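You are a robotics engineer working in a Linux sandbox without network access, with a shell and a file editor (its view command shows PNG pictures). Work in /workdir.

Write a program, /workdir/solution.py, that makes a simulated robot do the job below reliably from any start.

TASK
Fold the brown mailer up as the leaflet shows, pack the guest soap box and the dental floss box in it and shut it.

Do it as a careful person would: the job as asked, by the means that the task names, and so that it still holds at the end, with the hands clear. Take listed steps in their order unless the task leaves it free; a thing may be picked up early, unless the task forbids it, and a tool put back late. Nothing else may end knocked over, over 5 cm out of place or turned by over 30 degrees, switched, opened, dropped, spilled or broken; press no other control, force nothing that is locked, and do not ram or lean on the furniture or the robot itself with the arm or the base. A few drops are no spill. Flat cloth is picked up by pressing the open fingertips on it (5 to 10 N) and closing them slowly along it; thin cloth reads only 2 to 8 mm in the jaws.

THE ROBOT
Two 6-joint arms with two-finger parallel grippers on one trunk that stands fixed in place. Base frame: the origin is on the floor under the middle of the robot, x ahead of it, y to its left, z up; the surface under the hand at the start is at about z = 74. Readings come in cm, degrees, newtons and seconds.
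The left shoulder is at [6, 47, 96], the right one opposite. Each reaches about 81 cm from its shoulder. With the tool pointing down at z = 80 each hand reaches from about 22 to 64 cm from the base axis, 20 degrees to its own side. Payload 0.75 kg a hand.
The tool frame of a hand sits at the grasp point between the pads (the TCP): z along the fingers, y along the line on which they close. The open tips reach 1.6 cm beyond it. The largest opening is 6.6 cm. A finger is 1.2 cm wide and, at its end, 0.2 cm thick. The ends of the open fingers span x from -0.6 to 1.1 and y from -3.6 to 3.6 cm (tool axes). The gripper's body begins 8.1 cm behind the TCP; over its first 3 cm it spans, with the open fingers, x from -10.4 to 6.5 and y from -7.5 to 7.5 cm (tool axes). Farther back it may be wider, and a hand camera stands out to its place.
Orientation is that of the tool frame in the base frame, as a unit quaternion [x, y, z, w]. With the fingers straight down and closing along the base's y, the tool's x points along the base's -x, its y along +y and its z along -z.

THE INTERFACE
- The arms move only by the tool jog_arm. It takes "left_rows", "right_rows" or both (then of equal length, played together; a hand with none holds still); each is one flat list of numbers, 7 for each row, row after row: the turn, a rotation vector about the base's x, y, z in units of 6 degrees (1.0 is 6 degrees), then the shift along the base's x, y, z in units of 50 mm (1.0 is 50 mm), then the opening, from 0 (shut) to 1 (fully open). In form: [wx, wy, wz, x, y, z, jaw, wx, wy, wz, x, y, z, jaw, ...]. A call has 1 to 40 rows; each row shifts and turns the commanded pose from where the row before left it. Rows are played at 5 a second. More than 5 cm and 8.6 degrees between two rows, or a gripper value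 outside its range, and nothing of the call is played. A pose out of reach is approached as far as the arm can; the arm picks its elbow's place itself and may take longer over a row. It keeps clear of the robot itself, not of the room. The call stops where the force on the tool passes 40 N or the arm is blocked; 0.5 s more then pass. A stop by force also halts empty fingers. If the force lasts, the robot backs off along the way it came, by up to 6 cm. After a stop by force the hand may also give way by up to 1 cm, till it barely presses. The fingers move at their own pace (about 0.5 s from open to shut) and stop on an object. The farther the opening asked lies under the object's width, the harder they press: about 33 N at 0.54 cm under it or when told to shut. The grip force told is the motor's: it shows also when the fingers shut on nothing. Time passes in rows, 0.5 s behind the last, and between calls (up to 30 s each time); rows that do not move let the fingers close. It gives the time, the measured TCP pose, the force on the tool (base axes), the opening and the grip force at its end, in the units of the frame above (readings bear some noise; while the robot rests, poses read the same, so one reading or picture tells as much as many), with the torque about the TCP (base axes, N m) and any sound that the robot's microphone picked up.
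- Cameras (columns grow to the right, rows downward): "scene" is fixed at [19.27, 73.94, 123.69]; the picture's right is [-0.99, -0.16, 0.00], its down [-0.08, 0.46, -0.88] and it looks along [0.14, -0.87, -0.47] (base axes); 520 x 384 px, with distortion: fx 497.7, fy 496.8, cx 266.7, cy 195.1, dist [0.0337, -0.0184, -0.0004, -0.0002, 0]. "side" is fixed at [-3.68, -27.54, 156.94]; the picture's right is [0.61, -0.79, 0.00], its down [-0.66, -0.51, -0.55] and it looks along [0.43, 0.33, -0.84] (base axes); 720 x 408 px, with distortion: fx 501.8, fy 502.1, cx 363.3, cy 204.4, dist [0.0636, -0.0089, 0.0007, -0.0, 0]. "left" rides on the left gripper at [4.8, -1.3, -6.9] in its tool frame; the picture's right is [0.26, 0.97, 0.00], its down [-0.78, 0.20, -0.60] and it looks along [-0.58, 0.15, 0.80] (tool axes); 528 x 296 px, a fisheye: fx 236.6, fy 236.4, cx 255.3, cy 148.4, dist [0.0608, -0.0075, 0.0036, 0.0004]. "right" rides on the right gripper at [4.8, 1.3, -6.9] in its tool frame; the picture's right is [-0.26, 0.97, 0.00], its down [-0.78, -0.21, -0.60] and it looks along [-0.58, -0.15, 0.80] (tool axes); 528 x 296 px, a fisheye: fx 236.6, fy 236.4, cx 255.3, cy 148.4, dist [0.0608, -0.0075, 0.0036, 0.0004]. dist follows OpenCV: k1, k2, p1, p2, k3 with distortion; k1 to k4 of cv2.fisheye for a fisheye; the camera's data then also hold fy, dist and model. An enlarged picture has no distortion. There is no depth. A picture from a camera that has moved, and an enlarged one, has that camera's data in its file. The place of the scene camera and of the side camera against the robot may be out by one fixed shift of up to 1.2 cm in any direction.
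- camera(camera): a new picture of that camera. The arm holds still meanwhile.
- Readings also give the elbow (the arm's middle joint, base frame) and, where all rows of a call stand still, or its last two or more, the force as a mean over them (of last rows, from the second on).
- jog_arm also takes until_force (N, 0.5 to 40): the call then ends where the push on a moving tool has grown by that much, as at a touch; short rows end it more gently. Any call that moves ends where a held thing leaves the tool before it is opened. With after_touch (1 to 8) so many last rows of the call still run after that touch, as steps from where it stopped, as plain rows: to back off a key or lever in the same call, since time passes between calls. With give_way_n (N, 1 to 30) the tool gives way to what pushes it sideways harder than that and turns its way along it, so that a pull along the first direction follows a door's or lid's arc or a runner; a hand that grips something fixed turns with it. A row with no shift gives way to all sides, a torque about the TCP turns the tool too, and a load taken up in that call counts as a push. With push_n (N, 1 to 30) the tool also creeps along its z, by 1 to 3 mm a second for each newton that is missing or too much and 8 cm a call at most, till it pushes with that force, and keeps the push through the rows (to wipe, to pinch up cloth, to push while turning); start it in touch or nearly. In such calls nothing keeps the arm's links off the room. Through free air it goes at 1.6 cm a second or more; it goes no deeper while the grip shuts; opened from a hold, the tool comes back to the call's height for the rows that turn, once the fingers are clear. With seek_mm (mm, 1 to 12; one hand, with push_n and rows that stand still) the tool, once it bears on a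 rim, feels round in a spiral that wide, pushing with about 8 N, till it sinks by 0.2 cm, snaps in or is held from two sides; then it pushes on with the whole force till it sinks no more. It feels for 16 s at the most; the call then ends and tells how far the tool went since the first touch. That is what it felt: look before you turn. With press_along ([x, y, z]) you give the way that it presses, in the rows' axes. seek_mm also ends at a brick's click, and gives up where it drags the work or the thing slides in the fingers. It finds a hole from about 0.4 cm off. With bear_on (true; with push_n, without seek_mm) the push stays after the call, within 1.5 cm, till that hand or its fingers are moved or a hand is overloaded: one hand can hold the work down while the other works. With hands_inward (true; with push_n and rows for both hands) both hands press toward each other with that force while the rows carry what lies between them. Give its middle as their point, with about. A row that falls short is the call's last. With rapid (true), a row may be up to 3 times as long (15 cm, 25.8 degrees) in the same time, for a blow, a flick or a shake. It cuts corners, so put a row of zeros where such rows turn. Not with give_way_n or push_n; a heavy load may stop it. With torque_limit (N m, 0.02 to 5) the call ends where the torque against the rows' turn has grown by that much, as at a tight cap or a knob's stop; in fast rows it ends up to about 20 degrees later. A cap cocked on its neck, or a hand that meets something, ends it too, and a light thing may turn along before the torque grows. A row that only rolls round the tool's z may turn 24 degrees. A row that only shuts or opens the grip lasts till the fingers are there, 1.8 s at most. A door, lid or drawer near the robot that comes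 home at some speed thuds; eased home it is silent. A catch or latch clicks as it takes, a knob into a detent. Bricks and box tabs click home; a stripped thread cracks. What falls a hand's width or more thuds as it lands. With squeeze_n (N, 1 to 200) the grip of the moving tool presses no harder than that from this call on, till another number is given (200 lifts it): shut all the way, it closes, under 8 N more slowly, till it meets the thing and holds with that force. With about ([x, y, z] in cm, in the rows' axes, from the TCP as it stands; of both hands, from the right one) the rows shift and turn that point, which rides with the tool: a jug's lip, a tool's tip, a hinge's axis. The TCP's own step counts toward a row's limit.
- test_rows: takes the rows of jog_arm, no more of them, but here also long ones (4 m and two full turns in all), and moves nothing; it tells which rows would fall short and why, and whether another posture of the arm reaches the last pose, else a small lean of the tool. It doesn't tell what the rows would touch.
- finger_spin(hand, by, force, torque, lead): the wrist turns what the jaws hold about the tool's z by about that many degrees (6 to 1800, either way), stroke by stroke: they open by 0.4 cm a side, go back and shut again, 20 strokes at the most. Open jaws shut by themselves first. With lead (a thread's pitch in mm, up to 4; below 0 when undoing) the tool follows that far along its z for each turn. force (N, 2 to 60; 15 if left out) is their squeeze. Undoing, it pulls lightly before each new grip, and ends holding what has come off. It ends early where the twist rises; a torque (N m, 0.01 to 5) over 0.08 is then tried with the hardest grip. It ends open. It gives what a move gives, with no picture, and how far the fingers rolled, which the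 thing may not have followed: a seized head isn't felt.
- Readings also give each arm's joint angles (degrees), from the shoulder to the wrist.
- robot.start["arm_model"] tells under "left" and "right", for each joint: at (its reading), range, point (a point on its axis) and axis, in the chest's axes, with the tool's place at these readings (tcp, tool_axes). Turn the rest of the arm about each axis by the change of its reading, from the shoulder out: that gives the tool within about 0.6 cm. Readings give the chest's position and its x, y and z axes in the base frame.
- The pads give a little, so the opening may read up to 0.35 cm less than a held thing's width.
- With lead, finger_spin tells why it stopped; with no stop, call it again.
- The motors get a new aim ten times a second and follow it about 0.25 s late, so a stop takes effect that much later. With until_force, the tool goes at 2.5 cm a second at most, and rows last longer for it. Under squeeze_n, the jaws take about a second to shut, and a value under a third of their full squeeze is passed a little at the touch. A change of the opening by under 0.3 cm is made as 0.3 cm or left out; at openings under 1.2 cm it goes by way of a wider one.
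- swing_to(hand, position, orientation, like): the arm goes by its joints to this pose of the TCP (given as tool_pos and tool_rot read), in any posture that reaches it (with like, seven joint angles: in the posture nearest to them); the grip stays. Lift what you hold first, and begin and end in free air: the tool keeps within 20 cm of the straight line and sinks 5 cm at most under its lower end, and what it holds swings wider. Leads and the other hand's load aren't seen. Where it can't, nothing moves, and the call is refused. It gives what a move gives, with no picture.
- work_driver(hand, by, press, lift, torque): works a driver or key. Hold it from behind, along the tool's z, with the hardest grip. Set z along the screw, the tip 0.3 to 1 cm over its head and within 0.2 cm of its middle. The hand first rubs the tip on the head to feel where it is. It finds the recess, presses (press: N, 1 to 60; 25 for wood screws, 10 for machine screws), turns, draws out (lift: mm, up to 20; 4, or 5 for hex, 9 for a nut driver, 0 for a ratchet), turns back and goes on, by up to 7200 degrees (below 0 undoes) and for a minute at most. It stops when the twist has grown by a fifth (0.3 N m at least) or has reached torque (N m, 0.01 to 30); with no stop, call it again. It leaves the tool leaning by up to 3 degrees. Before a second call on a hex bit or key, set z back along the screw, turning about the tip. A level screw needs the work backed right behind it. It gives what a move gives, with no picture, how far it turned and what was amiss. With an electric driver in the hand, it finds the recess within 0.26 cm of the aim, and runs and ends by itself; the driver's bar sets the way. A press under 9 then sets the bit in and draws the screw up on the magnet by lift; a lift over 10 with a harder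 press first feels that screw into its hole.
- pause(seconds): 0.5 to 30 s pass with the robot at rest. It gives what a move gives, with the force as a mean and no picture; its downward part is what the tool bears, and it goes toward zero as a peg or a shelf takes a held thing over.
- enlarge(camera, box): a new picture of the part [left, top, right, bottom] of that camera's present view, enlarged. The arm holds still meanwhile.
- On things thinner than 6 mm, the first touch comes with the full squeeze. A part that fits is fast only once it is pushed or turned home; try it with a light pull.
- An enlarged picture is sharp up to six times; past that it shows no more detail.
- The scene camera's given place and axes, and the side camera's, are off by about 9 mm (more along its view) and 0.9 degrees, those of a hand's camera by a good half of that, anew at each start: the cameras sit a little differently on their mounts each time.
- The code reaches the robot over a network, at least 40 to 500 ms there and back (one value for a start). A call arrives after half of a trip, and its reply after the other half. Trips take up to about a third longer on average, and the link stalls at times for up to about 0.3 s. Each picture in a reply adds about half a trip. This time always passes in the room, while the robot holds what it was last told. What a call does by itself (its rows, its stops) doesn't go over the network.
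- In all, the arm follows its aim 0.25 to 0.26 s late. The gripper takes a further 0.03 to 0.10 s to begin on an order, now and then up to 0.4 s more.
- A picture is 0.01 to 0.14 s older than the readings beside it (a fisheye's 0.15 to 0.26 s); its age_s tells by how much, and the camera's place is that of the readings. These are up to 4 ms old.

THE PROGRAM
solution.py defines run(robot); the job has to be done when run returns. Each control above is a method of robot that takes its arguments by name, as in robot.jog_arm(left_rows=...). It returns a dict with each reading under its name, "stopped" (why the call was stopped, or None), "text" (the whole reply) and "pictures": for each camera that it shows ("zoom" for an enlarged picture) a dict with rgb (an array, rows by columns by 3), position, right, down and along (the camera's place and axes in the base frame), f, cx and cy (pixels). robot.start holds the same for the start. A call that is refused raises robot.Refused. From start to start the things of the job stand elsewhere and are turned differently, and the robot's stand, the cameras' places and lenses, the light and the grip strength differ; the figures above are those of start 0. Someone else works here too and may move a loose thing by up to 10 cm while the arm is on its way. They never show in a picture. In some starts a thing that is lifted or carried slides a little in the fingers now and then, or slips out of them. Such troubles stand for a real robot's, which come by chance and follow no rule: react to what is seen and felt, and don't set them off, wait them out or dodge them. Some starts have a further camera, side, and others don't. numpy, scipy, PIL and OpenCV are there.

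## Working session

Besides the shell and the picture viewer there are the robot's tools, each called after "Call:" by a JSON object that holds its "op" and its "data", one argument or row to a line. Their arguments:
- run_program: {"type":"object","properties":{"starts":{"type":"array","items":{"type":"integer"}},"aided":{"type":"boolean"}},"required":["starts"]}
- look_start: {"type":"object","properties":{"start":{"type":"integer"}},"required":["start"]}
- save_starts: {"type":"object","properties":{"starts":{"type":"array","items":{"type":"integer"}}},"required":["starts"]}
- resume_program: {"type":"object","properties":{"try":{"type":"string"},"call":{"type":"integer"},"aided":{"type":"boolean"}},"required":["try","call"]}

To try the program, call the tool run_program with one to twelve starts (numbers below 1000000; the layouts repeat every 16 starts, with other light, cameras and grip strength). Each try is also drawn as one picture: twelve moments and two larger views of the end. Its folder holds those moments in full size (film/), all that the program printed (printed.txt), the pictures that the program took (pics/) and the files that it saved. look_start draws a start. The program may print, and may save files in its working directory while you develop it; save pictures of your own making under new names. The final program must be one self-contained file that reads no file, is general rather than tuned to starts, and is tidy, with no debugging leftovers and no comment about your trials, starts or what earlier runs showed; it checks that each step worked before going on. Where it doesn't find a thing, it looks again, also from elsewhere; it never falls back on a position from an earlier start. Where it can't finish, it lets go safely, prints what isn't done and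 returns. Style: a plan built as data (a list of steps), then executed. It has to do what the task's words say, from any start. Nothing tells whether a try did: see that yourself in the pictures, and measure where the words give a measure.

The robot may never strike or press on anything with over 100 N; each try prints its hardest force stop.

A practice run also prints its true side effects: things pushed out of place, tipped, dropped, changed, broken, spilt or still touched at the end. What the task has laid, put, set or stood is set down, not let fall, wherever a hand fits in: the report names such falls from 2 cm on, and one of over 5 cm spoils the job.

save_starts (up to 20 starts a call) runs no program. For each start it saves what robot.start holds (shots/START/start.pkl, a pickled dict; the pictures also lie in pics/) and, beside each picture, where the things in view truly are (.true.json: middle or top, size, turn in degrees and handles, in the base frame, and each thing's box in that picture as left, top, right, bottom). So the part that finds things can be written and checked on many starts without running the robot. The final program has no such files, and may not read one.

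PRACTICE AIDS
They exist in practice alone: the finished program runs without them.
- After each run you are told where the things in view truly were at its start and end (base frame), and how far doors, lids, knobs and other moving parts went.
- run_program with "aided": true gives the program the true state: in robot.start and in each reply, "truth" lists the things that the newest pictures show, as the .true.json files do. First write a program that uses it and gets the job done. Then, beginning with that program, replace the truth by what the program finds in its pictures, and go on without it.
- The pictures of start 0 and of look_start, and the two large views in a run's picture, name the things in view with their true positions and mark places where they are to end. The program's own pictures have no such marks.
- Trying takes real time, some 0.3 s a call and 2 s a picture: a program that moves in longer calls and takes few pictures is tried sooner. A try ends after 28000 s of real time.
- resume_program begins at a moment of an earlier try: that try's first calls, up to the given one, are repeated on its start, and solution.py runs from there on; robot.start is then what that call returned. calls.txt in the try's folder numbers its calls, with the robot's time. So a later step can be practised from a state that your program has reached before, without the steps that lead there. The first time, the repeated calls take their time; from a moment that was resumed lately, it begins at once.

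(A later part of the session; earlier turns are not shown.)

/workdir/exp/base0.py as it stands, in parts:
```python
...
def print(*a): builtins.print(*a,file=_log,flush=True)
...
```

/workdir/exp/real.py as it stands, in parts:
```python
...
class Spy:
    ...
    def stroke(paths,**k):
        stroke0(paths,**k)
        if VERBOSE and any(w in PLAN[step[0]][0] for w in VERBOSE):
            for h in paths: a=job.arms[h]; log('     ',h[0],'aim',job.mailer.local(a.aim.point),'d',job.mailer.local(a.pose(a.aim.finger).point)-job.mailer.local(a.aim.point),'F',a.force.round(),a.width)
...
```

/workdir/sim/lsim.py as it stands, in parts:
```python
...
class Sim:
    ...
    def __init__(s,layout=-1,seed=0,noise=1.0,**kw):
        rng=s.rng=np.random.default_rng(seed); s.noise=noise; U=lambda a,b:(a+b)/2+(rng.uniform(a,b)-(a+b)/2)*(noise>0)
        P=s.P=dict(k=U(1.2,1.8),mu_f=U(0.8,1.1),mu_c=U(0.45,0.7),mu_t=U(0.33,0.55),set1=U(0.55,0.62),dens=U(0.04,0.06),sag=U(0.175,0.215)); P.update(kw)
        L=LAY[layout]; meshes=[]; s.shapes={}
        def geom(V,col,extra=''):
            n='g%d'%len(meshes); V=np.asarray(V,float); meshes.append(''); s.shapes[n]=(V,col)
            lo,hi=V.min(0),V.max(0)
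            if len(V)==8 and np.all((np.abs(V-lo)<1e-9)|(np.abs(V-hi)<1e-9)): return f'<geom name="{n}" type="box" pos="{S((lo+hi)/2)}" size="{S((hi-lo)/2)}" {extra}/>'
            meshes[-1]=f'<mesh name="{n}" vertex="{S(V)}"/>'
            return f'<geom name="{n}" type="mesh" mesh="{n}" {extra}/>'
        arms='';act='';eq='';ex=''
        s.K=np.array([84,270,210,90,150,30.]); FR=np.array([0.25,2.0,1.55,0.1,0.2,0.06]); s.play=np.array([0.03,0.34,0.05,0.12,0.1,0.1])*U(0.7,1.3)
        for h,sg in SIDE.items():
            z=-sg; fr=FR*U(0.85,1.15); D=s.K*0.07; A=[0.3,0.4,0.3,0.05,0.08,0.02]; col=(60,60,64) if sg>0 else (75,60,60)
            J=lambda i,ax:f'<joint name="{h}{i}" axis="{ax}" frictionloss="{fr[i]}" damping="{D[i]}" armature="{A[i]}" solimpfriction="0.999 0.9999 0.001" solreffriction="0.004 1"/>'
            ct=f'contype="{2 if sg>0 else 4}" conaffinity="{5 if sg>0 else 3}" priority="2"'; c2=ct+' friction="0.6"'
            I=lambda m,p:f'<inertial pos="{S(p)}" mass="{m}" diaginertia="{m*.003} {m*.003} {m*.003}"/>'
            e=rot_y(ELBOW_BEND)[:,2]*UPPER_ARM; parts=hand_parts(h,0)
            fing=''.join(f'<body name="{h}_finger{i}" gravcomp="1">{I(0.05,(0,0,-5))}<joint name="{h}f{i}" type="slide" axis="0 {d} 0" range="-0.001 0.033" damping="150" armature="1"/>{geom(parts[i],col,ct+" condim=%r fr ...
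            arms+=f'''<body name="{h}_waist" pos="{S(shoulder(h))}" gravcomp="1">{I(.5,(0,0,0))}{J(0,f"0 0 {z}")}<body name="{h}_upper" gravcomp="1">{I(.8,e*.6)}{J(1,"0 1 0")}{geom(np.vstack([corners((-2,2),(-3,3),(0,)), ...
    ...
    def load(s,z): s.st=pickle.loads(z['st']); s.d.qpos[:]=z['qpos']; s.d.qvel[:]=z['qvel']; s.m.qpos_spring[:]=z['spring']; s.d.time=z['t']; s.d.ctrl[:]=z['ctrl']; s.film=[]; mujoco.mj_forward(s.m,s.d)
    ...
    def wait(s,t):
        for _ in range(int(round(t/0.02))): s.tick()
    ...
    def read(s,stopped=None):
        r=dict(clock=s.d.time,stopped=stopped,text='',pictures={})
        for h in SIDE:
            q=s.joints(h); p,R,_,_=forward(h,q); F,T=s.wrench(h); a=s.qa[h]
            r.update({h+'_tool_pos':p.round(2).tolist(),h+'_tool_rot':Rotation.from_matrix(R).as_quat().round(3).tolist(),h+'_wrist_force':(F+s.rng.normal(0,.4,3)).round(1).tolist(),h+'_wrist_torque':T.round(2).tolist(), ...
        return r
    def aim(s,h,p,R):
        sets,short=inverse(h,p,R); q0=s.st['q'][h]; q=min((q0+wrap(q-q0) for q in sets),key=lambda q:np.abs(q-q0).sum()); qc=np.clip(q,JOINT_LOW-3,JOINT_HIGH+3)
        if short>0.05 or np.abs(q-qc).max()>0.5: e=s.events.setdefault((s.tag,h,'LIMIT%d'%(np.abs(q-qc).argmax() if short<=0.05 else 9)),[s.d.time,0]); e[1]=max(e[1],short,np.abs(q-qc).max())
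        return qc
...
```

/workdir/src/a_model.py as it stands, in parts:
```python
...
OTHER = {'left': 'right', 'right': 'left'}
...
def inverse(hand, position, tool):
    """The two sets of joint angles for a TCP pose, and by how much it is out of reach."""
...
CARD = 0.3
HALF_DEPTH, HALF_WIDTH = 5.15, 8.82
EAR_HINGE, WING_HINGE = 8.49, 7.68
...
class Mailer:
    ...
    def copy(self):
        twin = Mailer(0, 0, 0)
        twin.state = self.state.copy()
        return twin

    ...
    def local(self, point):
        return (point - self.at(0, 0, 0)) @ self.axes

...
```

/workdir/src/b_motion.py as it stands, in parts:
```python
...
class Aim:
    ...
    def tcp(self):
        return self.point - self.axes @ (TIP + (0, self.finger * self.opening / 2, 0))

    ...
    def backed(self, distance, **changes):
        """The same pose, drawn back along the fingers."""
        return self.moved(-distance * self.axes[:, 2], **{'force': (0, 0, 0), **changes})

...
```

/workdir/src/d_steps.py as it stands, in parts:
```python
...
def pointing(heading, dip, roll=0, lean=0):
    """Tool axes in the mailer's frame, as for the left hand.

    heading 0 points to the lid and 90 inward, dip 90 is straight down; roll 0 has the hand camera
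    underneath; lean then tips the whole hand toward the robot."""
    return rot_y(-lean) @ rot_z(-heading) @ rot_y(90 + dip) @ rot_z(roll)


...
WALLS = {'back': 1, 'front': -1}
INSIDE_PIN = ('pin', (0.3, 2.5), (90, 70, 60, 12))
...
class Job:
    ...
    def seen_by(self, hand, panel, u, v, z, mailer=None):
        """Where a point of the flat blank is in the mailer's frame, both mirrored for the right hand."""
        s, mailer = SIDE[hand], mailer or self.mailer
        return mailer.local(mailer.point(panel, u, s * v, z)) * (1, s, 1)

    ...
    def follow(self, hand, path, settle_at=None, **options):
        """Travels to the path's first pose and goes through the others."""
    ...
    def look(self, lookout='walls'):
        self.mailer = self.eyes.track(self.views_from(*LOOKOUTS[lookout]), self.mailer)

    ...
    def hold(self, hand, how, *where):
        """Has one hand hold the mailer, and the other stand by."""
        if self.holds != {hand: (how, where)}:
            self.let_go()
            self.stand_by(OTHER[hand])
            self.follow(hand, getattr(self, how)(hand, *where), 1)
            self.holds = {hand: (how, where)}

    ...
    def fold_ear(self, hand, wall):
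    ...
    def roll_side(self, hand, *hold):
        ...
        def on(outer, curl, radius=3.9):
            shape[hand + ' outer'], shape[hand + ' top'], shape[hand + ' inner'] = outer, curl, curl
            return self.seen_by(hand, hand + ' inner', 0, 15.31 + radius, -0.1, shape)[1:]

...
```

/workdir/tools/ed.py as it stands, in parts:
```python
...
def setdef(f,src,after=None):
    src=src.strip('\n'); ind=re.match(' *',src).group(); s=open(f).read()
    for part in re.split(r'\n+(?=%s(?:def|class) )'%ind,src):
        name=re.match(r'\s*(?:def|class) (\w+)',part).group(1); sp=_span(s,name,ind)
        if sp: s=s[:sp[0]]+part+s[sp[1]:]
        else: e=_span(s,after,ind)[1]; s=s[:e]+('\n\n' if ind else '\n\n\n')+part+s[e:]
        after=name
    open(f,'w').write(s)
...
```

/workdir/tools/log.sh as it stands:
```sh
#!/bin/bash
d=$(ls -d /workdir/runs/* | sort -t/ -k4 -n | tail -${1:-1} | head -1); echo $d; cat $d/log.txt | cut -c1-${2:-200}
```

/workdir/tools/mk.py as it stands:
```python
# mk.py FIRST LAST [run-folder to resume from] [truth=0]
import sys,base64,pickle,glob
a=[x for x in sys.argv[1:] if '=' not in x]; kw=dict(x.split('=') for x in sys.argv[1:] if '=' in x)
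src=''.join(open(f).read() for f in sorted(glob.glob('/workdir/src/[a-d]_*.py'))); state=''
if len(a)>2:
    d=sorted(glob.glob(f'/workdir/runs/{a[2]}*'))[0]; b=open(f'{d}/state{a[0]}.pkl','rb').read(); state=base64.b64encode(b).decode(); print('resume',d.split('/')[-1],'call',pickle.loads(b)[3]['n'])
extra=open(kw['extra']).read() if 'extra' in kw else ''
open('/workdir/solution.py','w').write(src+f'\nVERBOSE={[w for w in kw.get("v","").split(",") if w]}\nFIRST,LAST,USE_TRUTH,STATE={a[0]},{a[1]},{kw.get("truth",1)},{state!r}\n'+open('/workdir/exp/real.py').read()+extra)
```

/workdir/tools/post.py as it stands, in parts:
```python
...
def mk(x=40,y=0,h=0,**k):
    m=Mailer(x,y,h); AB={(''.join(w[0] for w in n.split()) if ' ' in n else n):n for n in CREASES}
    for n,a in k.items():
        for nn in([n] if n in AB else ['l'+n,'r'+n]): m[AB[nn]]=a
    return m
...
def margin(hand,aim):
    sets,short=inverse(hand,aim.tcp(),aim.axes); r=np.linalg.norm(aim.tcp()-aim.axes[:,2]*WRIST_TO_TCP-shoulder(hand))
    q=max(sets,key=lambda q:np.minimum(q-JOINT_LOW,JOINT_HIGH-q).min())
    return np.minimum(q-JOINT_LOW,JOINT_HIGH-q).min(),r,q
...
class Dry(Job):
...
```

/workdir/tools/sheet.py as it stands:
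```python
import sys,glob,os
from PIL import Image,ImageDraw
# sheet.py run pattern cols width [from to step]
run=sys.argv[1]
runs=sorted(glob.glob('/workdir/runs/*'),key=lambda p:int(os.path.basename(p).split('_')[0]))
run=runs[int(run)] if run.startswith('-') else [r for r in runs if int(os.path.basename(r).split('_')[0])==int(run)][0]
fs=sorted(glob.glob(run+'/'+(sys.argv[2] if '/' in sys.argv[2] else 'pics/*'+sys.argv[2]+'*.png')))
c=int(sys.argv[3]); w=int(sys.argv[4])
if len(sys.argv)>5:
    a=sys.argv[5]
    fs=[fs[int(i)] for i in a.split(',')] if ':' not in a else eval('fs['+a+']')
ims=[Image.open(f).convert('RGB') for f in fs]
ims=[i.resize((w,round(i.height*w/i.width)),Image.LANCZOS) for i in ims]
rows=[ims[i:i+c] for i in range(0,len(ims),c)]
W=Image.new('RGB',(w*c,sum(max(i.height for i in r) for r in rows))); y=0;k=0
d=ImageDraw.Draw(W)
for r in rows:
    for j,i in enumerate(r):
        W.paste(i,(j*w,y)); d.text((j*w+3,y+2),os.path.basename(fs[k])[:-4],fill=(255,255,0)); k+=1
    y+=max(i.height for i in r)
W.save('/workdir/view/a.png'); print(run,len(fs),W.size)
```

Call:
{"op": "resume_program", "data": {
  "try": "037_start1",
  "call": 191,
  "aided": true
}}

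```text
start 1: the program ran to its end; ended at 386 s after 58 calls; force stops 0; side effects: order box is still touched; picture: runs/039_start1/film.png
truly, at the start (base frame, cm): brown mailer middle [32.8, 1.0, 74.1], turned -114.0 degrees; guest soap box middle [45.9, 35.8, 74.9], turned 141.0 degrees; brown mailer inside top [33.2, 0.8, 74.3], turned -114.0 degrees; dental floss box middle [29.4, -27.3, 74.8], turned 27.0 degrees; brown mailer left front ear middle [30.0, 14.0, 74.1], turned to -0.0 degrees (shut 90.0, open 0.0); brown mailer left outer wall middle [37.7, 11.7, 74.1], turned to -0.0 degrees (shut 90.0, open 0.0); brown mailer right wall top middle [26.6, -12.7, 74.1], turned to -0.0 degrees (shut 90.0, open 0.0); brown mailer left wall top middle [39.0, 14.6, 74.1], turned to -0.0 degrees (shut 90.0, open 0.0); brown mailer right inner wall middle [25.3, -15.5, 74.1], turned to -0.0 degrees (shut 90.0, open 0.0); brown mailer right outer wall middle [27.9, -9.7, 74.1], turned to -0.0 degrees (shut 90.0, open 0.0); brown mailer left inner wall middle [40.3, 17.5, 74.1], turned to -0.0 degrees (shut 90.0, open 0.0); brown mailer right front ear middle [21.1, -5.5, 74.1], turned to -0.0 degrees (shut 90.0, open 0.0); brown mailer right back ear middle [35.5, -12.1, 74.1], turned to 0.0 degrees (shut 90.0, open 0.0); brown mailer front wall middle [25.5, 4.3, 74.1], turned to 0.0 degrees (shut 90.0, open 0.0); brown mailer left back ear middle [44.4, 7.5, 74.1], turned to 0.0 degrees (shut 90.0, open 0.0); brown mailer right lid wing middle [43.3, -14.6, 74.1], turned to 0.0 degrees (shut 90.0, open 0.0)
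truly, at the end (base frame, cm): brown mailer middle [42.5, 1.2, 74.1], turned -81.0 degrees; guest soap box middle [45.9, 35.8, 74.9], turned 141.0 degrees; brown mailer inside top [42.9, 1.3, 74.3], turned -81.0 degrees; dental floss box middle [29.4, -27.3, 74.8], turned 27.0 degrees; brown mailer front wall middle [37.0, 0.4, 77.0], turned to 82.2 degrees (shut 90.0, open 0.0); brown mailer back wall middle [48.2, 2.1, 77.0], turned to 77.6 degrees (shut 90.0, open 0.0); brown mailer right front ear middle [39.4, -10.0, 77.0], turned to 19.7 degrees (shut 90.0, open 0.0); brown mailer left outer wall middle [40.7, 12.8, 74.2], turned to 0.1 degrees (shut 90.0, open 0.0); brown mailer left front ear middle [35.4, 11.0, 76.9], turned to 1.1 degrees (shut 90.0, open 0.0); brown mailer left back ear middle [46.5, 12.7, 76.8], turned to -0.8 degrees (shut 90.0, open 0.0); brown mailer left wall top middle [40.2, 16.0, 74.2], turned to 0.5 degrees (shut 90.0, open 0.0); brown mailer lid middle [49.9, 2.4, 84.7], turned to -0.1 degrees (shut 90.0, open 0.0); brown mailer right wall top middle [44.8, -13.6, 74.2], turned to 0.6 degrees (shut 90.0, open 0.0); brown mailer right outer wall middle [44.3, -10.4, 74.1], turned to -0.0 degrees (shut 90.0, open 0.0); brown mailer right inner wall middle [45.3, -16.7, 74.2], turned to 0.1 degrees (shut 90.0, open 0.0); brown mailer left lid wing middle [48.3, 12.1, 84.7], turned to 1.3 degrees (shut 90.0, open 0.0)
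truly, parts that move: brown mailer left front ear turns from 90 (shut) to 0 (open) degrees: -0 at the start, -0 to 1.1 on the way, 1.1 at the end; brown mailer left outer wall turns from 90 (shut) to 0 (open) degrees: -0 at the start, -0 to 0.4 on the way, 0.1 at the end; brown mailer right wall top turns from 90 (shut) to 0 (open) degrees: -0 at the start, -0 to 0.6 on the way, 0.6 at the end; brown mailer left wall top turns from 90 (shut) to 0 (open) degrees: -0 at the start, -0 to 0.5 on the way, 0.5 at the end; brown mailer right inner wall turns from 90 (shut) to 0 (open) degrees: -0 at the start, -0 to 0.1 on the way, 0.1 at the end; brown mailer right outer wall turns from 90 (shut) to 0 (open) degrees: -0 at the start, -0.5 to 0.7 on the way, -0 at the end; brown mailer left inner wall turns from 90 (shut) to 0 (open) degrees: -0 at the start, -0 to 0.4 on the way, 0.4 at the end; brown mailer right front ear turns from 90 (shut) to 0 (open) degrees: -0 at the start, -0.8 to 45.3 on the way, 19.7 at the end
```

```bash
cd /workdir && tools/log.sh 1 200 | grep -v "err M.*| $"; python3 tools/sheet.py -1 right 4 330 1:9
```

```text
/workdir/runs/039_start1
13 ('fold_ear', 'right', 'front') t=347 call 192
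      l aim [0.3  2.5  1.11] d [-0.07  0.16  0.3 ] F [-5.  6.  3.] 0.0
      l aim [0.3  2.5  1.11] d [0.03 0.06 0.11] F [-6.  7.  3.] 0.0
      l aim [0.3  2.5  0.31] d [-0.    0.12  0.12] F [-6.  8. 34.] 0.0
   look c201 M 40.7 0.6 -3.0 | front=82 back=80 
      r aim [ -7.64 -11.66   3.08] d [-0.17  0.18  0.08] F [-3. -4.  5.] 0.0
   x c205 M 40.7 0.6 -3.0 |  
      r aim [ -5.25 -11.67   3.42] d [-0.32  0.14  0.11] F [-6. -2.  2.] 0.0
   x c209 M 40.7 0.6 -3.0 | rfe=12 
      r aim [ -4.02 -11.26   3.6 ] d [-0.37  0.12 -0.03] F [-6. -4.  4.] 0.0
   x c213 M 40.7 0.6 -3.0 | front=90 rfe=22 
      r aim [ -3.06 -10.39   3.74] d [-0.48  0.03 -0.04] F [-8. -7.  5.] 0.0
   x c217 M 40.7 0.6 -3.0 | front=94 rfe=44 
      r aim [-2.52 -9.19  3.81] d [-0.77 -0.31 -0.37] F [-11. -13.   6.] 0.0
   x c221 M 41.3 0.8 1.0 |  
      r aim [-2.52 -9.19  3.81] d [-0.09  0.13  0.09] F [ 5.  3. -7.] 5.24
   x c225 M 42.3 1.2 8.0 | front=84 rfe=21 
      r aim [-2.47 -8.08  3.82] d [-0.05 -0.    0.07] F [-5. -5.  4.] 5.24
   x c229 M 42.3 1.2 8.0 | front=90 
      r aim [-2.36 -7.43  3.6 ] d [-0.08  0.02  0.09] F [-6. -5.  4.] 4.05
   x c233 M 42.3 1.2 8.0 | front=95 
      r aim [-2.31 -6.73  3.26] d [-0.42 -0.12 -0.  ] F [-14. -14.  10.] 3.21
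   x c237 M 42.3 1.2 8.0 | front=98 
      r aim [-2.85 -6.1   3.28] d [-0.28  0.1   0.08] F [-7. -7.  4.] 2.13
   x c241 M 42.4 1.2 8.0 |  
   wait c245 M 42.4 1.2 8.0 |  
      r aim [ -3.06 -13.54   5.57] d [-0.04  0.2   0.11] F [ 4.  4. -6.] 5.21
   end c249 M 42.5 1.2 9.0 | front=82 
/workdir/runs/039_start1 8 (1320, 370)
```

View /workdir/view/a.png

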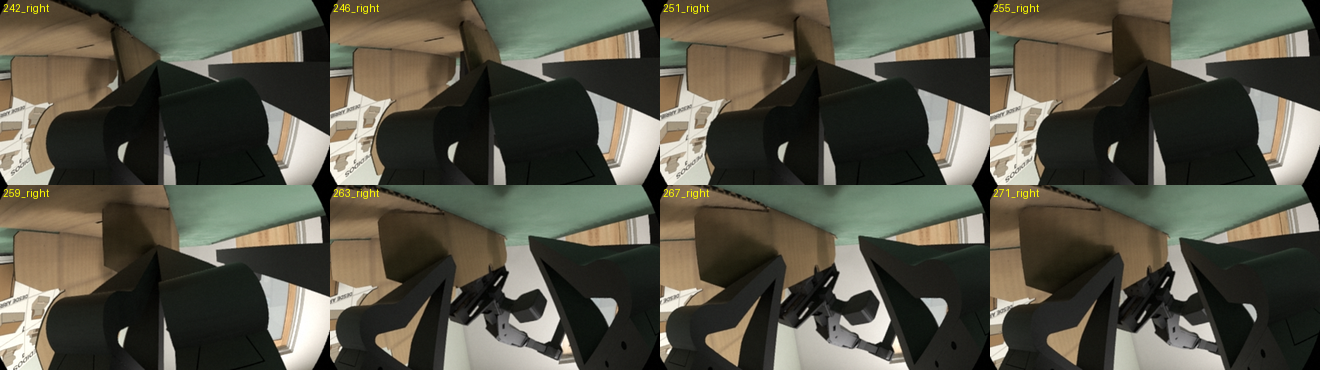

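```bash
cd /workdir && export OMP_NUM_THREADS=1 && tools/e <<'EOF'
setdef(D,'''    def fold_ear(self, hand, wall):
        self.hold(OTHER[hand], *INSIDE_PIN)
        self.look()
        s = WALLS[wall]
        ear, shape = f'{hand} {wall} ear', self.mailer.copy()
        start = min(self.mailer[ear], 60)

        def at(angle, behind=0.15, **more):
            shape[ear] = angle
            along = np.interp(angle, (0, 70, 140), (3.9, 3.3, 3.9))
            point = self.seen_by(hand, ear, s * (HALF_DEPTH + 1.1), EAR_HINGE + along, CARD / 2 - behind, shape)
            axes = pointing(90 - s * np.interp(angle, (0, 120), (-8, 12)), 37)
            return self.aim(hand, (*point[:2], 1.5), axes, 0, **{'pace': 0.8, **more})

        path = [at(start, 2).backed(4), at(start, 2, pace=1.5)]
        self.follow(hand, path + [at(angle) for angle in np.linspace(start + 10, 146, 8)], 1)
        self.arms.wait(7)
        self.arms.stroke({hand: [at(115), at(85), at(65).backed(4, pace=2)]})
        self.mailer[ear] = 82
''')
EOF
sed -i 's/mu_c=U(0.45,0.7)/mu_c=U(0.55,0.9)/' sim/lsim.py; python3 sim/dev.py 13 14 init=back=80,front=82,x=40.6 seeds=8 | cut -c1-300;  python3 tools/mk.py 13 18 037_start1
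```

```text
1 k1.51 f1.09 c0.60 t0.54 M 42.5 -0.6 2 | front=83 back=82 rbe=80 rfe=69 rw=-3 13/right wing/right_hand
2 k1.36 f0.89 c0.83 t0.35 M 41.6 0.2 5 | front=82 back=81 rbe=83 rfe=71 rw=7 13/right wing/right_hand
3 k1.25 f0.87 c0.83 t0.46 M 40.4 -0.1 5 | front=82 back=80 rbe=78 rfe=77 
4 k1.77 f0.95 c0.89 t0.35 M 40.8 0.3 0 | front=82 back=82 rbe=83 rfe=71 13/right wing/right_hand
5 k1.68 f1.04 c0.73 t0.39 M 40.3 0.1 4 | front=80 back=79 rbe=78 rfe=75 
6 k1.52 f0.90 c0.68 t0.41 M 41.8 0.3 3 | front=83 back=80 rbe=87 rfe=85 
7 k1.58 f1.07 c0.82 t0.38 M 40.1 -0.2 2 | front=84 back=78 rbe=80 rfe=73 13/right wing/right_hand
8 k1.40 f1.10 c0.66 t0.50 M 40.1 -1.5 1 | front=81 back=81 rbe=86 rfe=74 rw=-3 13/right wing/right_hand
resume 037_start1 call 191
```

```bash
cd /workdir && export OMP_NUM_THREADS=1 && tools/e <<'EOF'
sub(D,"""pointing(90 - s * np.interp(angle, (0, 120), (-8, 12)), 37)
            return self.aim(hand, (*point[:2], 1.5), axes, 0, **""","""pointing(np.interp(angle, (0, 120), (90 + 8 * s, 84 - 6 * s)), 37)
            return self.aim(hand, (*point[:2], 1.5), axes, 0 if wall == 'back' else 5.5, -s, **""")
EOF
python3 sim/dev.py 13 14 init=back=80,front=82,x=40.6 seeds=8 | cut -c1-300;  python3 tools/mk.py 13 18 037_start1
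```

```text
1 k1.51 f1.09 c0.60 t0.54 M 42.3 -0.8 0 | front=83 back=81 rbe=80 rfe=78 
2 k1.36 f0.89 c0.83 t0.35 M 41.5 0.2 5 | front=82 back=81 rbe=83 rfe=79 
3 k1.25 f0.87 c0.83 t0.46 M 40.4 -0.2 5 | front=82 back=81 rbe=78 rfe=77 
4 k1.77 f0.95 c0.89 t0.35 M 40.8 0.3 1 | front=82 back=82 rbe=83 rfe=79 
5 k1.68 f1.04 c0.73 t0.39 M 40.2 0.1 3 | front=80 back=79 rbe=78 rfe=73 
6 k1.52 f0.90 c0.68 t0.41 M 42.0 0.4 4 | front=83 back=80 rbe=87 rfe=82 
7 k1.58 f1.07 c0.82 t0.38 M 39.9 -0.3 1 | front=84 back=78 rbe=80 rfe=75 
8 k1.40 f1.10 c0.66 t0.50 M 40.4 -1.4 3 | front=81 back=81 rbe=86 rfe=84 
resume 037_start1 call 191
```

Call:
{"op": "resume_program", "data": {
  "try": "037_start1",
  "call": 191,
  "aided": true
}}

```text
start 1: the program ran to its end; ended at 495 s after 87 calls; force stops 0; side effects: order box is still touched; picture: runs/040_start1/film.png
truly, at the start (base frame, cm): brown mailer middle [32.8, 1.0, 74.1], turned -114.0 degrees; guest soap box middle [45.9, 35.8, 74.9], turned 141.0 degrees; brown mailer inside top [33.2, 0.8, 74.3], turned -114.0 degrees; dental floss box middle [29.4, -27.3, 74.8], turned 27.0 degrees; brown mailer left front ear middle [30.0, 14.0, 74.1], turned to -0.0 degrees (shut 90.0, open 0.0); brown mailer left outer wall middle [37.7, 11.7, 74.1], turned to -0.0 degrees (shut 90.0, open 0.0); brown mailer right wall top middle [26.6, -12.7, 74.1], turned to -0.0 degrees (shut 90.0, open 0.0); brown mailer left wall top middle [39.0, 14.6, 74.1], turned to -0.0 degrees (shut 90.0, open 0.0); brown mailer right inner wall middle [25.3, -15.5, 74.1], turned to -0.0 degrees (shut 90.0, open 0.0); brown mailer right outer wall middle [27.9, -9.7, 74.1], turned to -0.0 degrees (shut 90.0, open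 0.0); brown mailer left inner wall middle [40.3, 17.5, 74.1], turned to -0.0 degrees (shut 90.0, open 0.0); brown mailer right front ear middle [21.1, -5.5, 74.1], turned to -0.0 degrees (shut 90.0, open 0.0); brown mailer right back ear middle [35.5, -12.1, 74.1], turned to 0.0 degrees (shut 90.0, open 0.0); brown mailer front wall middle [25.5, 4.3, 74.1], turned to 0.0 degrees (shut 90.0, open 0.0); brown mailer left back ear middle [44.4, 7.5, 74.1], turned to 0.0 degrees (shut 90.0, open 0.0); brown mailer right lid wing middle [43.3, -14.6, 74.1], turned to 0.0 degrees (shut 90.0, open 0.0)
truly, at the end (base frame, cm): brown mailer middle [40.7, 0.8, 74.1], turned -93.0 degrees; guest soap box middle [45.9, 35.8, 74.9], turned 141.0 degrees; brown mailer inside top [41.1, 0.8, 74.3], turned -93.0 degrees; dental floss box middle [29.4, -27.3, 74.8], turned 27.0 degrees; brown mailer left inner wall middle [41.6, 18.9, 75.1], turned to 1.0 degrees (shut 90.0, open 0.0); brown mailer front wall middle [34.9, 1.1, 76.9], turned to 77.2 degrees (shut 90.0, open 0.0); brown mailer right front ear middle [36.7, -7.7, 77.3], turned to 85.3 degrees (shut 90.0, open 0.0); brown mailer right back ear middle [44.0, -8.0, 77.4], turned to 87.2 degrees (shut 90.0, open 0.0); brown mailer back wall middle [46.6, 0.5, 77.0], turned to 75.9 degrees (shut 90.0, open 0.0); brown mailer left wall top middle [41.4, 15.8, 74.7], turned to 0.9 degrees (shut 90.0, open 0.0); brown mailer right outer wall middle [40.2, -10.9, 74.5], turned to 5.9 degrees (shut 90.0, open 0.0); brown mailer left outer wall middle [41.3, 12.5, 74.4], turned to 5.3 degrees (shut 90.0, open 0.0); brown mailer left front ear middle [37.6, 9.7, 77.3], turned to 83.4 degrees (shut 90.0, open 0.0); brown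 mailer left back ear middle [44.8, 9.3, 77.4], turned to 86.0 degrees (shut 90.0, open 0.0); brown mailer lid middle [48.5, 0.4, 84.6], turned to -0.2 degrees (shut 90.0, open 0.0); brown mailer right lid wing middle [48.1, -9.4, 84.6], turned to 0.2 degrees (shut 90.0, open 0.0)
truly, parts that move: brown mailer left front ear turns from 90 (shut) to 0 (open) degrees: -0 at the start, -0 to 141.4 on the way, 83.4 at the end; brown mailer left outer wall turns from 90 (shut) to 0 (open) degrees: -0 at the start, -0 to 5.3 on the way, 5.3 at the end; brown mailer right wall top turns from 90 (shut) to 0 (open) degrees: -0 at the start, -0 to 0.9 on the way, 0.9 at the end; brown mailer left wall top turns from 90 (shut) to 0 (open) degrees: -0 at the start, -0 to 0.9 on the way, 0.9 at the end; brown mailer right inner wall turns from 90 (shut) to 0 (open) degrees: -0 at the start, -0 to 1 on the way, 1 at the end; brown mailer right outer wall turns from 90 (shut) to 0 (open) degrees: -0 at the start, -0 to 6 on the way, 5.9 at the end; brown mailer left inner wall turns from 90 (shut) to 0 (open) degrees: -0 at the start, -0 to 1 on the way, 1 at the end; brown mailer right front ear turns from 90 (shut) to 0 (open) degrees: -0 at the start, -0.8 to 144.5 on the way, 85.3 at the end
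```

```bash
cd /workdir && tools/log.sh 1 200 | grep -v "err M.*| $"
```

```text
/workdir/runs/040_start1
13 ('fold_ear', 'right', 'front') t=347 call 192
   look c201 M 40.7 0.6 -3.0 | front=82 back=80 
   wait c207 M 40.7 0.6 -3.0 | front=77 rfe=144 
14 ('fold_ear', 'right', 'back') t=378 call 209
   look c214 M 40.7 0.6 -3.0 | rfe=85 
   wait c221 M 40.7 0.6 -3.0 | back=76 rbe=148 
15 ('flick_side', 'right') t=400 call 223
   look c228 M 40.7 0.6 -3.0 | rbe=87 
16 ('fold_ear', 'left', 'front') t=419 call 233
   look c243 M 40.7 0.7 -3.0 | ro=6 
      err M -0.1 0.2 -0.3 | ri=11
   wait c249 M 40.7 0.7 -3.0 | lfe=141 
17 ('fold_ear', 'left', 'back') t=453 call 251
   look c256 M 40.7 0.7 -3.0 | lfe=83 
   wait c264 M 40.7 0.7 -3.0 | lbe=146 
18 ('flick_side', 'left') t=476 call 266
   look c271 M 40.7 0.7 -3.0 | lbe=86 
   end c278 M 40.7 0.8 -3.0 | lo=5 
```

```bash
cd /workdir && export OMP_NUM_THREADS=1 && python3 sim/dev.py 19 19 init=back=76,front=77,x=40.6,be=86,fe=84,o=6,t=1,i=1 save=0 film=18 view=180,5 half=11 at=0,11,6 W=230 H=190 t=18,40 | cut -c1-300
```

```text
19 ('roll_side', 'left', 'clamp', 'front') t=37 M 39.6 -0.8 0 | front=80 back=75 lbe=87 lfe=85 lo=51 lt=34 li=69 rbe=85 rfe=85 ro=3 rt=3
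     max  lbe=98 lo=90 lt=64 li=120 |     front/Rf 63N@11; L inner/Lf 57N@21; L outer/Lf 40N@26; L top/Lf 2N@35
```

View /workdir/view/a.png

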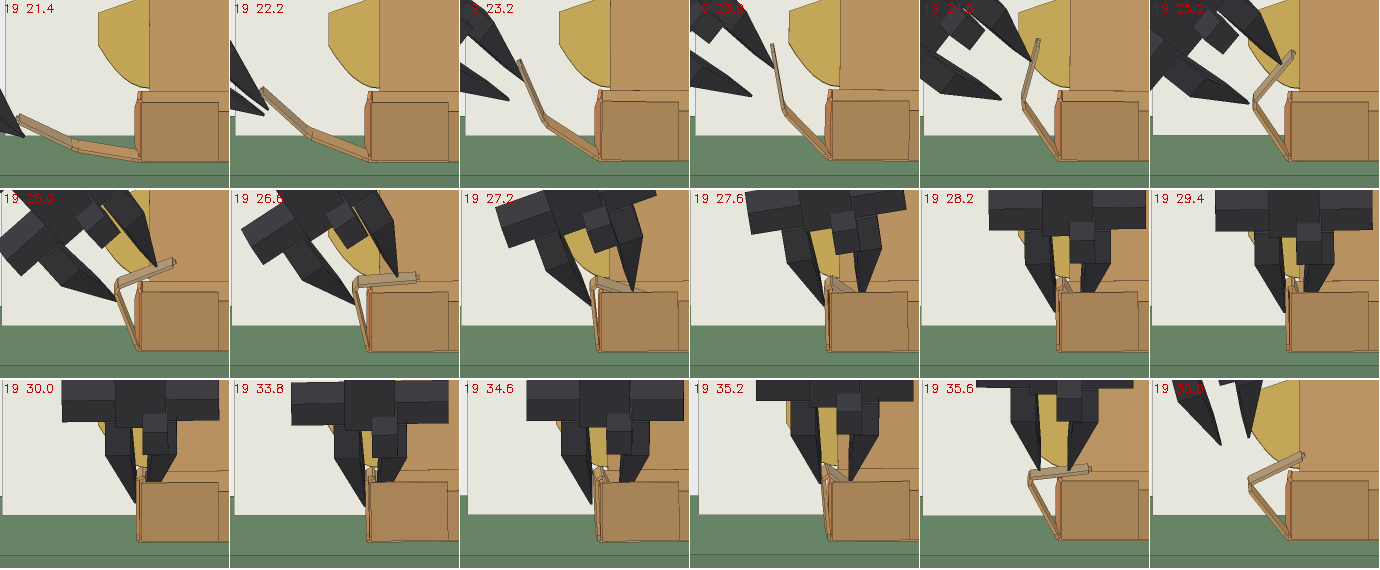

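```bash
cd /workdir && tools/e <<'EOF'
sub(D,"at(20.4, 0.6, 40, 0), at(19.4, 1.6, 40, 0), at(*on(17, 8), 38, 0)","at(20.4, 0.6, 40, 0), at(19.9, 1.8, 40, 0), at(*on(17, 8, 4.3), 38, 0)")
EOF
python3 tools/mk.py 19 19 040 v=roll,slow
```

```text
resume 040_start1 call 276
```

Call:
{"op": "resume_program", "data": {
  "try": "040_start1",
  "call": 276,
  "aided": true
}}

```text
start 1: the program ran to its end; ended at 516 s after 16 calls; force stops 1, the hardest at 42 N; side effects: order box front is still touched; order good1 is still touched; picture: runs/041_start1/film.png
truly, at the start (base frame, cm): brown mailer middle [32.8, 1.0, 74.1], turned -114.0 degrees; guest soap box middle [45.9, 35.8, 74.9], turned 141.0 degrees; brown mailer inside top [33.2, 0.8, 74.3], turned -114.0 degrees; dental floss box middle [29.4, -27.3, 74.8], turned 27.0 degrees; brown mailer left front ear middle [30.0, 14.0, 74.1], turned to -0.0 degrees (shut 90.0, open 0.0); brown mailer left outer wall middle [37.7, 11.7, 74.1], turned to -0.0 degrees (shut 90.0, open 0.0); brown mailer right wall top middle [26.6, -12.7, 74.1], turned to -0.0 degrees (shut 90.0, open 0.0); brown mailer left wall top middle [39.0, 14.6, 74.1], turned to -0.0 degrees (shut 90.0, open 0.0); brown mailer right inner wall middle [25.3, -15.5, 74.1], turned to -0.0 degrees (shut 90.0, open 0.0); brown mailer right outer wall middle [27.9, -9.7, 74.1], turned to -0.0 degrees (shut 90.0, open 0.0); brown mailer left inner wall middle [40.3, 17.5, 74.1], turned to -0.0 degrees (shut 90.0, open 0.0); brown mailer right front ear middle [21.1, -5.5, 74.1], turned to -0.0 degrees (shut 90.0, open 0.0); brown mailer right back ear middle [35.5, -12.1, 74.1], turned to 0.0 degrees (shut 90.0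, open 0.0); brown mailer front wall middle [25.5, 4.3, 74.1], turned to 0.0 degrees (shut 90.0, open 0.0); brown mailer left back ear middle [44.4, 7.5, 74.1], turned to 0.0 degrees (shut 90.0, open 0.0); brown mailer right lid wing middle [43.3, -14.6, 74.1], turned to 0.0 degrees (shut 90.0, open 0.0)
truly, at the end (base frame, cm): brown mailer middle [40.8, 0.9, 74.2], turned -92.0 degrees; guest soap box middle [46.7, 35.2, 74.9], turned 142.0 degrees; brown mailer inside top [41.2, 0.9, 74.3], turned -92.0 degrees; dental floss box middle [29.4, -27.3, 74.8], turned 27.0 degrees; brown mailer front wall middle [34.9, 1.1, 76.9], turned to 76.1 degrees (shut 90.0, open 0.0); brown mailer right front ear middle [36.8, -7.6, 77.4], turned to 85.3 degrees (shut 90.0, open 0.0); brown mailer left inner wall middle [41.5, 19.0, 75.1], turned to 1.0 degrees (shut 90.0, open 0.0); brown mailer left wall top middle [41.3, 15.9, 74.7], turned to 0.9 degrees (shut 90.0, open 0.0); brown mailer right outer wall middle [40.3, -10.8, 74.5], turned to 5.9 degrees (shut 90.0, open 0.0); brown mailer right back ear middle [44.1, -7.8, 77.4], turned to 87.2 degrees (shut 90.0, open 0.0); brown mailer left outer wall middle [41.2, 12.7, 74.4], turned to 5.3 degrees (shut 90.0, open 0.0); brown mailer back wall middle [46.6, 0.7, 77.0], turned to 75.8 degrees (shut 90.0, open 0.0); brown mailer left front ear middle [37.5, 9.8, 77.4], turned to 83.4 degrees (shut 90.0, open 0.0); brown mailer left back ear middle [44.7, 9.4, 77.4], turned to 86.0 degrees (shut 90.0, open 0.0); brown mailer right inner wall middle [40.1, -17.1, 75.2], turned to 1.0 degrees (shut 90.0, open 0.0); brown mailer lid middle [48.6, 0.6, 84.6], turned to -0.2 degrees (shut 90.0, open 0.0)
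truly, parts that move: brown mailer left front ear turns from 90 (shut) to 0 (open) degrees: -0 at the start, -0 to 141.4 on the way, 83.4 at the end; brown mailer left outer wall turns from 90 (shut) to 0 (open) degrees: -0 at the start, -0 to 5.3 on the way, 5.3 at the end; brown mailer right wall top turns from 90 (shut) to 0 (open) degrees: -0 at the start, -0 to 0.9 on the way, 0.9 at the end; brown mailer left wall top turns from 90 (shut) to 0 (open) degrees: -0 at the start, -0 to 0.9 on the way, 0.9 at the end; brown mailer right inner wall turns from 90 (shut) to 0 (open) degrees: -0 at the start, -0 to 1 on the way, 1 at the end; brown mailer right outer wall turns from 90 (shut) to 0 (open) degrees: -0 at the start, -0 to 6 on the way, 5.9 at the end; brown mailer left inner wall turns from 90 (shut) to 0 (open) degrees: -0 at the start, -0 to 1 on the way, 1 at the end; brown mailer right front ear turns from 90 (shut) to 0 (open) degrees: -0 at the start, -0.8 to 144.5 on the way, 85.3 at the end
```

```bash
cd /workdir && tools/log.sh 1 200 | grep -v "err M.*| $"
```

```text
/workdir/runs/041_start1
19 ('roll_side', 'left', 'clamp', 'front') t=494 call 277
      r aim [-0.71 -4.8   8.62] d [-0.14  0.1  -0.07] F [ 5.  8. -4.] 0.0
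      r aim [-5.9  -3.6   3.47] d [-0.17 -0.14  0.27] F [-4. -4.  4.] 3.0
      r aim [-5.9  -3.6   3.47] d [-0.18 -0.   -0.07] F [-3. -5.  6.] 3.0
      r aim [-5.9  -3.6   3.47] d [-0.04  0.15 -0.08] F [-2. -3. 16.] 0.19
   look c287 M 40.8 0.9 -2.0 | front=76 back=76 lbe=86 lfe=83 lo=5 rbe=87 rfe=85 ro=6 
      err M -0.2 0.2 -0.8 | li=9 rfe=-6
      l aim [-0.  22.3  0.6] d [0.76 0.46 1.16] F [-13.   6.  26.] 0.0
      l aim [-0.  22.3  0.6] d [0.99 0.37 1.07] F [-11.   6.  31.] 0.0
      l aim [-0.  22.3  0.6] d [0.86 0.33 1.09] F [-6.  7. 36.] 0.0
   STOP call 292 stopped in row 2 (left hand): the force on the tool passed its limit at 42 N (the readings are from after the stop); the commanded pose is now the measured one
  File "solution.py", line 425, in play
    raise Bumped(reply['stopped'])
<run_path>.Bumped: stopped in row 2 (left hand): the force on the tool passed its limit at 42 N (the readings are from after the stop); the commanded pose is now the measured one
```

```bash
cd /workdir && tools/e <<'EOF'
sub(D,"[at(24, 4, 40, 0), at(22.3, 0.6, 40, 0), at(20.4, 0.6, 40, 0), at(19.9, 1.8, 40, 0), at(*on(17, 8, 4.3), 38, 0)","[at(24, 4, 48, 0), at(22.3, 0.6, 48, 0), at(20.6, 0.6, 48, 0), at(20, 1.8, 45, 0), at(*on(17, 8, 4.3), 38, 0)")
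EOF
python3 tools/mk.py 19 19 040 v=roll,slow
```

```text
resume 040_start1 call 276
```

Call:
{"op": "resume_program", "data": {
  "try": "040_start1",
  "call": 276,
  "aided": true
}}

```text
start 1: the program ran to its end; ended at 529 s after 39 calls; force stops 0; side effects: order box front is still touched; order box left inner is still touched; picture: runs/042_start1/film.png
truly, at the start (base frame, cm): brown mailer middle [32.8, 1.0, 74.1], turned -114.0 degrees; guest soap box middle [45.9, 35.8, 74.9], turned 141.0 degrees; brown mailer inside top [33.2, 0.8, 74.3], turned -114.0 degrees; dental floss box middle [29.4, -27.3, 74.8], turned 27.0 degrees; brown mailer left front ear middle [30.0, 14.0, 74.1], turned to -0.0 degrees (shut 90.0, open 0.0); brown mailer left outer wall middle [37.7, 11.7, 74.1], turned to -0.0 degrees (shut 90.0, open 0.0); brown mailer right wall top middle [26.6, -12.7, 74.1], turned to -0.0 degrees (shut 90.0, open 0.0); brown mailer left wall top middle [39.0, 14.6, 74.1], turned to -0.0 degrees (shut 90.0, open 0.0); brown mailer right inner wall middle [25.3, -15.5, 74.1], turned to -0.0 degrees (shut 90.0, open 0.0); brown mailer right outer wall middle [27.9, -9.7, 74.1], turned to -0.0 degrees (shut 90.0, open 0.0); brown mailer left inner wall middle [40.3, 17.5, 74.1], turned to -0.0 degrees (shut 90.0, open 0.0); brown mailer right front ear middle [21.1, -5.5, 74.1], turned to -0.0 degrees (shut 90.0, open 0.0); brown mailer right back ear middle [35.5, -12.1, 74.1], turned to 0.0 degrees (shut 90.0, open 0.0); brown mailer front wall middle [25.5, 4.3, 74.1], turned to 0.0 degrees (shut 90.0, open 0.0); brown mailer left back ear middle [44.4, 7.5, 74.1], turned to 0.0 degrees (shut 90.0, open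 0.0); brown mailer right lid wing middle [43.3, -14.6, 74.1], turned to 0.0 degrees (shut 90.0, open 0.0)
truly, at the end (base frame, cm): brown mailer middle [40.8, 0.8, 74.1], turned -93.0 degrees; guest soap box middle [45.9, 35.8, 74.9], turned 141.0 degrees; brown mailer inside top [41.2, 0.8, 74.3], turned -93.0 degrees; dental floss box middle [29.4, -27.3, 74.8], turned 27.0 degrees; brown mailer left wall top middle [41.2, 8.8, 80.0], turned to 66.9 degrees (shut 90.0, open 0.0); brown mailer left outer wall middle [41.2, 9.4, 77.1], turned to 94.3 degrees (shut 90.0, open 0.0); brown mailer left inner wall middle [41.1, 5.7, 80.5], turned to 10.9 degrees (shut 90.0, open 0.0); brown mailer front wall middle [35.0, 1.1, 76.9], turned to 75.8 degrees (shut 90.0, open 0.0); brown mailer right front ear middle [36.7, -7.7, 77.4], turned to 85.3 degrees (shut 90.0, open 0.0); brown mailer left back ear middle [45.0, 8.3, 77.3], turned to 109.7 degrees (shut 90.0, open 0.0); brown mailer left front ear middle [37.4, 8.7, 77.3], turned to 109.5 degrees (shut 90.0, open 0.0); brown mailer left lid wing middle [49.1, 10.2, 84.6], turned to 1.2 degrees (shut 90.0, open 0.0); brown mailer right outer wall middle [40.2, -10.9, 74.5], turned to 5.9 degrees (shut 90.0, open 0.0); brown mailer right back ear middle [44.0, -8.0, 77.4], turned to 87.2 degrees (shut 90.0, open 0.0); brown mailer back wall middle [46.7, 0.5, 77.0], turned to 75.6 degrees (shut 90.0, open 0.0); brown mailer lid middle [48.6, 0.4, 84.6], turned to -0.2 degrees (shut 90.0, open 0.0)
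truly, parts that move: brown mailer left front ear turns from 90 (shut) to 0 (open) degrees: -0 at the start, -0 to 111.9 on the way, 109.5 at the end; brown mailer left outer wall turns from 90 (shut) to 0 (open) degrees: -0 at the start, -0 to 95.2 on the way, 94.3 at the end; brown mailer right wall top turns from 90 (shut) to 0 (open) degrees: -0 at the start, -0 to 0.9 on the way, 0.9 at the end; brown mailer left wall top turns from 90 (shut) to 0 (open) degrees: -0 at the start, -0 to 66.9 on the way, 66.9 at the end; brown mailer right inner wall turns from 90 (shut) to 0 (open) degrees: -0 at the start, -0 to 1 on the way, 1 at the end; brown mailer right outer wall turns from 90 (shut) to 0 (open) degrees: -0 at the start, -0 to 5.9 on the way, 5.9 at the end; brown mailer left inner wall turns from 90 (shut) to 0 (open) degrees: -0 at the start, -0 to 12.1 on the way, 10.9 at the end; brown mailer right front ear turns from 90 (shut) to 0 (open) degrees: -0 at the start, -0 to 85.3 on the way, 85.3 at the end
```

```bash
cd /workdir && tools/log.sh 1 200 | grep -v "err M.*| $" | tail -n +8
```

```text
      err M -0.2 0.2 -1.0 | li=8 rfe=-5
      l aim [ 0.  22.3  0.6] d [-0.04  0.2   0.09] F [-5.  2.  4.] 0.0
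      l aim [-0.  20.6  0.6] d [ 0.05  0.23 -0.01] F [-5.  2.  5.] 0.0
   x c292 M 40.7 0.9 -2.0 |  
      l aim [-0.  20.   1.8] d [ 0.12  0.65 -0.13] F [ 7.  0. -6.] 0.0
   x c295 M 40.7 0.8 -3.0 | lo=9 
      l aim [ 0.   18.73  4.27] d [ 0.19  0.9  -0.02] F [ 4.  2. -4.] 0.0
   x c298 M 40.8 0.8 -3.0 | lo=14 lt=10 li=9 
      l aim [-0.   16.85  6.52] d [ 0.19  0.66 -0.06] F [ 7.  0. -6.] 0.97
   x c301 M 40.8 0.8 -3.0 | lo=27 lt=13 li=12 
      l aim [-0.   13.65  8.82] d [ 0.08  0.56 -0.11] F [ 8. -2. -6.] 3.0
   x c304 M 40.8 0.8 -3.0 | lo=53 lt=8 li=8 
      l aim [ 0.   10.31  9.32] d [ 0.06  0.5  -0.17] F [1. 0. 3.] 4.46
   x c307 M 40.8 0.8 -3.0 | lo=76 
      l aim [0.   7.41 8.53] d [0.48 0.8  0.04] F [-4.  6.  4.] 4.75
   x c310 M 40.8 0.8 -3.0 | lbe=101 lfe=102 lo=93 
      l aim [-0.    5.33  6.95] d [0.73 0.9  0.22] F [-5.  7.  6.] 4.75
   x c313 M 40.8 0.8 -3.0 | lbe=112 lfe=112 lt=57 li=11 
   TXT call 314 left hand out of reach, approached as far as the arm can: row 2 (row 2: the arm can't take that pose from this posture; short by 0.5 cm and 5.0 degrees)
  File "solution.py", line 429, in play
    raise Bumped('a pose was out of reach')
<run_path>.Bumped: a pose was out of reach
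```

```bash
cd /workdir && export OMP_NUM_THREADS=1 && cat > /tmp/p.py <<'EOF'
exec(open('/workdir/tools/post.py').read())
m=mk(40.8,0.8,-3,back=76,front=76,be=86,fe=84)
j=Dry(m); j.roll_side('left')
for a in j.aims['left']:
    sets,short=inverse('left',a.tcp(),a.axes); print(m.local(a.point),sets[0].round(),sets[1].round(),round(margin('left',a)[1],1))
EOF
python3 /tmp/p.py; python3 - <<'EOF'
import pickle
s=pickle.load(open('/workdir/shots/1/start.pkl','rb')); m=s['arm_model']['left']
print([ (j['range']) for j in m['joints']] if 'joints' in m else m.keys())
EOF
```

```text
[-0. 24.  4.] [ 12.  29. 118.  70.  43. -47.] [  12.   29.  118. -110.  -43.  133.] 36.2
[ 0.  22.3  0.6] [ 15.  35. 116.  76.  41. -52.] [  15.   35.  116. -104.  -41.  128.] 36.8
[-0.  20.6  0.6] [ 18.  36. 115.  78.  40. -51.] [  18.   36.  115. -102.  -40.  129.] 37.2
[-0.  20.   1.8] [ 17.  35. 116.  80.  42. -52.] [  17.   35.  116. -100.  -42.  128.] 37.1
[ 0.  18.7  4.3] [ 17.  34. 116.  84.  48. -55.] [ 17.  34. 116. -96. -48. 125.] 36.9
[-0.  16.9  6.5] [ 20.  30. 118.  89.  45. -55.] [ 20.  30. 118. -91. -45. 125.] 36.1
[ 0.  13.7  8.8] [ 26.  27. 122. 105.  38. -64.] [ 26.  27. 122. -75. -38. 116.] 34.3
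[ 0.  10.3  9.3] [ 34.  27. 124. 132.  33. -82.] [ 34.  27. 124. -48. -33.  98.] 33.4
[-0.   7.4  8.5] [ 39.  28. 120. 137.  26. -84.] [ 39.  28. 120. -43. -26.  96.] 35.1
[-0.   5.3  7. ] [ 45.  29. 113. 122.   7. -70.] [ 45.  29. 113. -58.  -7. 110.] 38.3
[-0.   4.7  5.4] [ 50.  32. 104. -23.  15.  73.] [  50.   32.  104.  157.  -15. -107.] 41.9
[0.  5.  4.1] [ 54.  35.  96. -30.  30.  76.] [  54.   35.   96.  150.  -30. -104.] 44.9
[0.  5.8 3.1] [ 56.  39.  91. -32.  39.  75.] [  56.   39.   91.  148.  -39. -105.] 46.6
[0.  8.8 3.1] [ 55.  37.  93. -33.  38.  76.] [  55.   37.   93.  147.  -38. -104.] 45.8
[-0.   8.3  2.7] [ 55.  38.  93. -33.  38.  76.] [  55.   38.   93.  147.  -38. -104.] 45.7
[-0.   8.3  2.7] [ 55.  38.  93. -33.  38.  76.] [  55.   38.   93.  147.  -38. -104.] 45.7
[-0.   7.2  3. ] [ 55.  37.  93. -33.  38.  76.] [  55.   37.   93.  147.  -38. -104.] 45.7
[-2.5  7.2  8.4] [ 57.  29.  96. -30.  44.  74.] [  57.   29.   96.  150.  -44. -106.] 44.6
[-0. 12. 10.] [ 44.  21. 108.  -5.  27.  47.] [  44.   21.  108.  175.  -27. -133.] 40.3
dict_keys(['at', 'range', 'point', 'axis', 'slides', 'tcp', 'tool_axes'])
```

```bash
cd /workdir && grep -nE "\b1(4[0-9]|5[0-9]|6[0-9])\.[0-9]\b|=1[456][0-9]" runs/0{02,03,04,05,06,07,08,09,10,11,12,13,14,15,16}*/{printed,log}.txt 2>/dev/null | grep -iE "wall|ear|wing|tuck|lid|now|outer|inner" | cut -c1-230 | head -30
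```

```text
(no output)
```

```bash
cd /workdir && for d in runs/00[2-9]* runs/01[0-6]*; do echo $d $(wc -l < $d/printed.txt) $(cat $d/log.txt 2>/dev/null | wc -l) $(grep -ohE "\b1(3[5-9]|4[0-9]|5[0-9])(\.[0-9])?\b" $d/printed.txt | sort -n | uniq | tail -3); done; grep -E "14[0-9]" runs/005*/printed.txt runs/004*/printed.txt | cut -c1-260 | head -12
```

```text
runs/002_start12 13 0
runs/003_start12 13 0
runs/004_start12 30 0 140.0 150.0
runs/005_start12 37 0
runs/006_start7 0 29
runs/007_start1 0 41
runs/008_start1 0 26
runs/009_start1 0 5
runs/010_start1 0 13
runs/011_start1 0 15
runs/012_start1 0 16
runs/013_start12 0 2
runs/013_start23 0 3
runs/014_start12 0 80
runs/015_start1 0 10
runs/015_start12 0 10
runs/016_start1 0 24
runs/016_start12 0 45
runs/004_start12/printed.txt:left joints allow a turn about the tool's z of: [200.0, -140.0]
```

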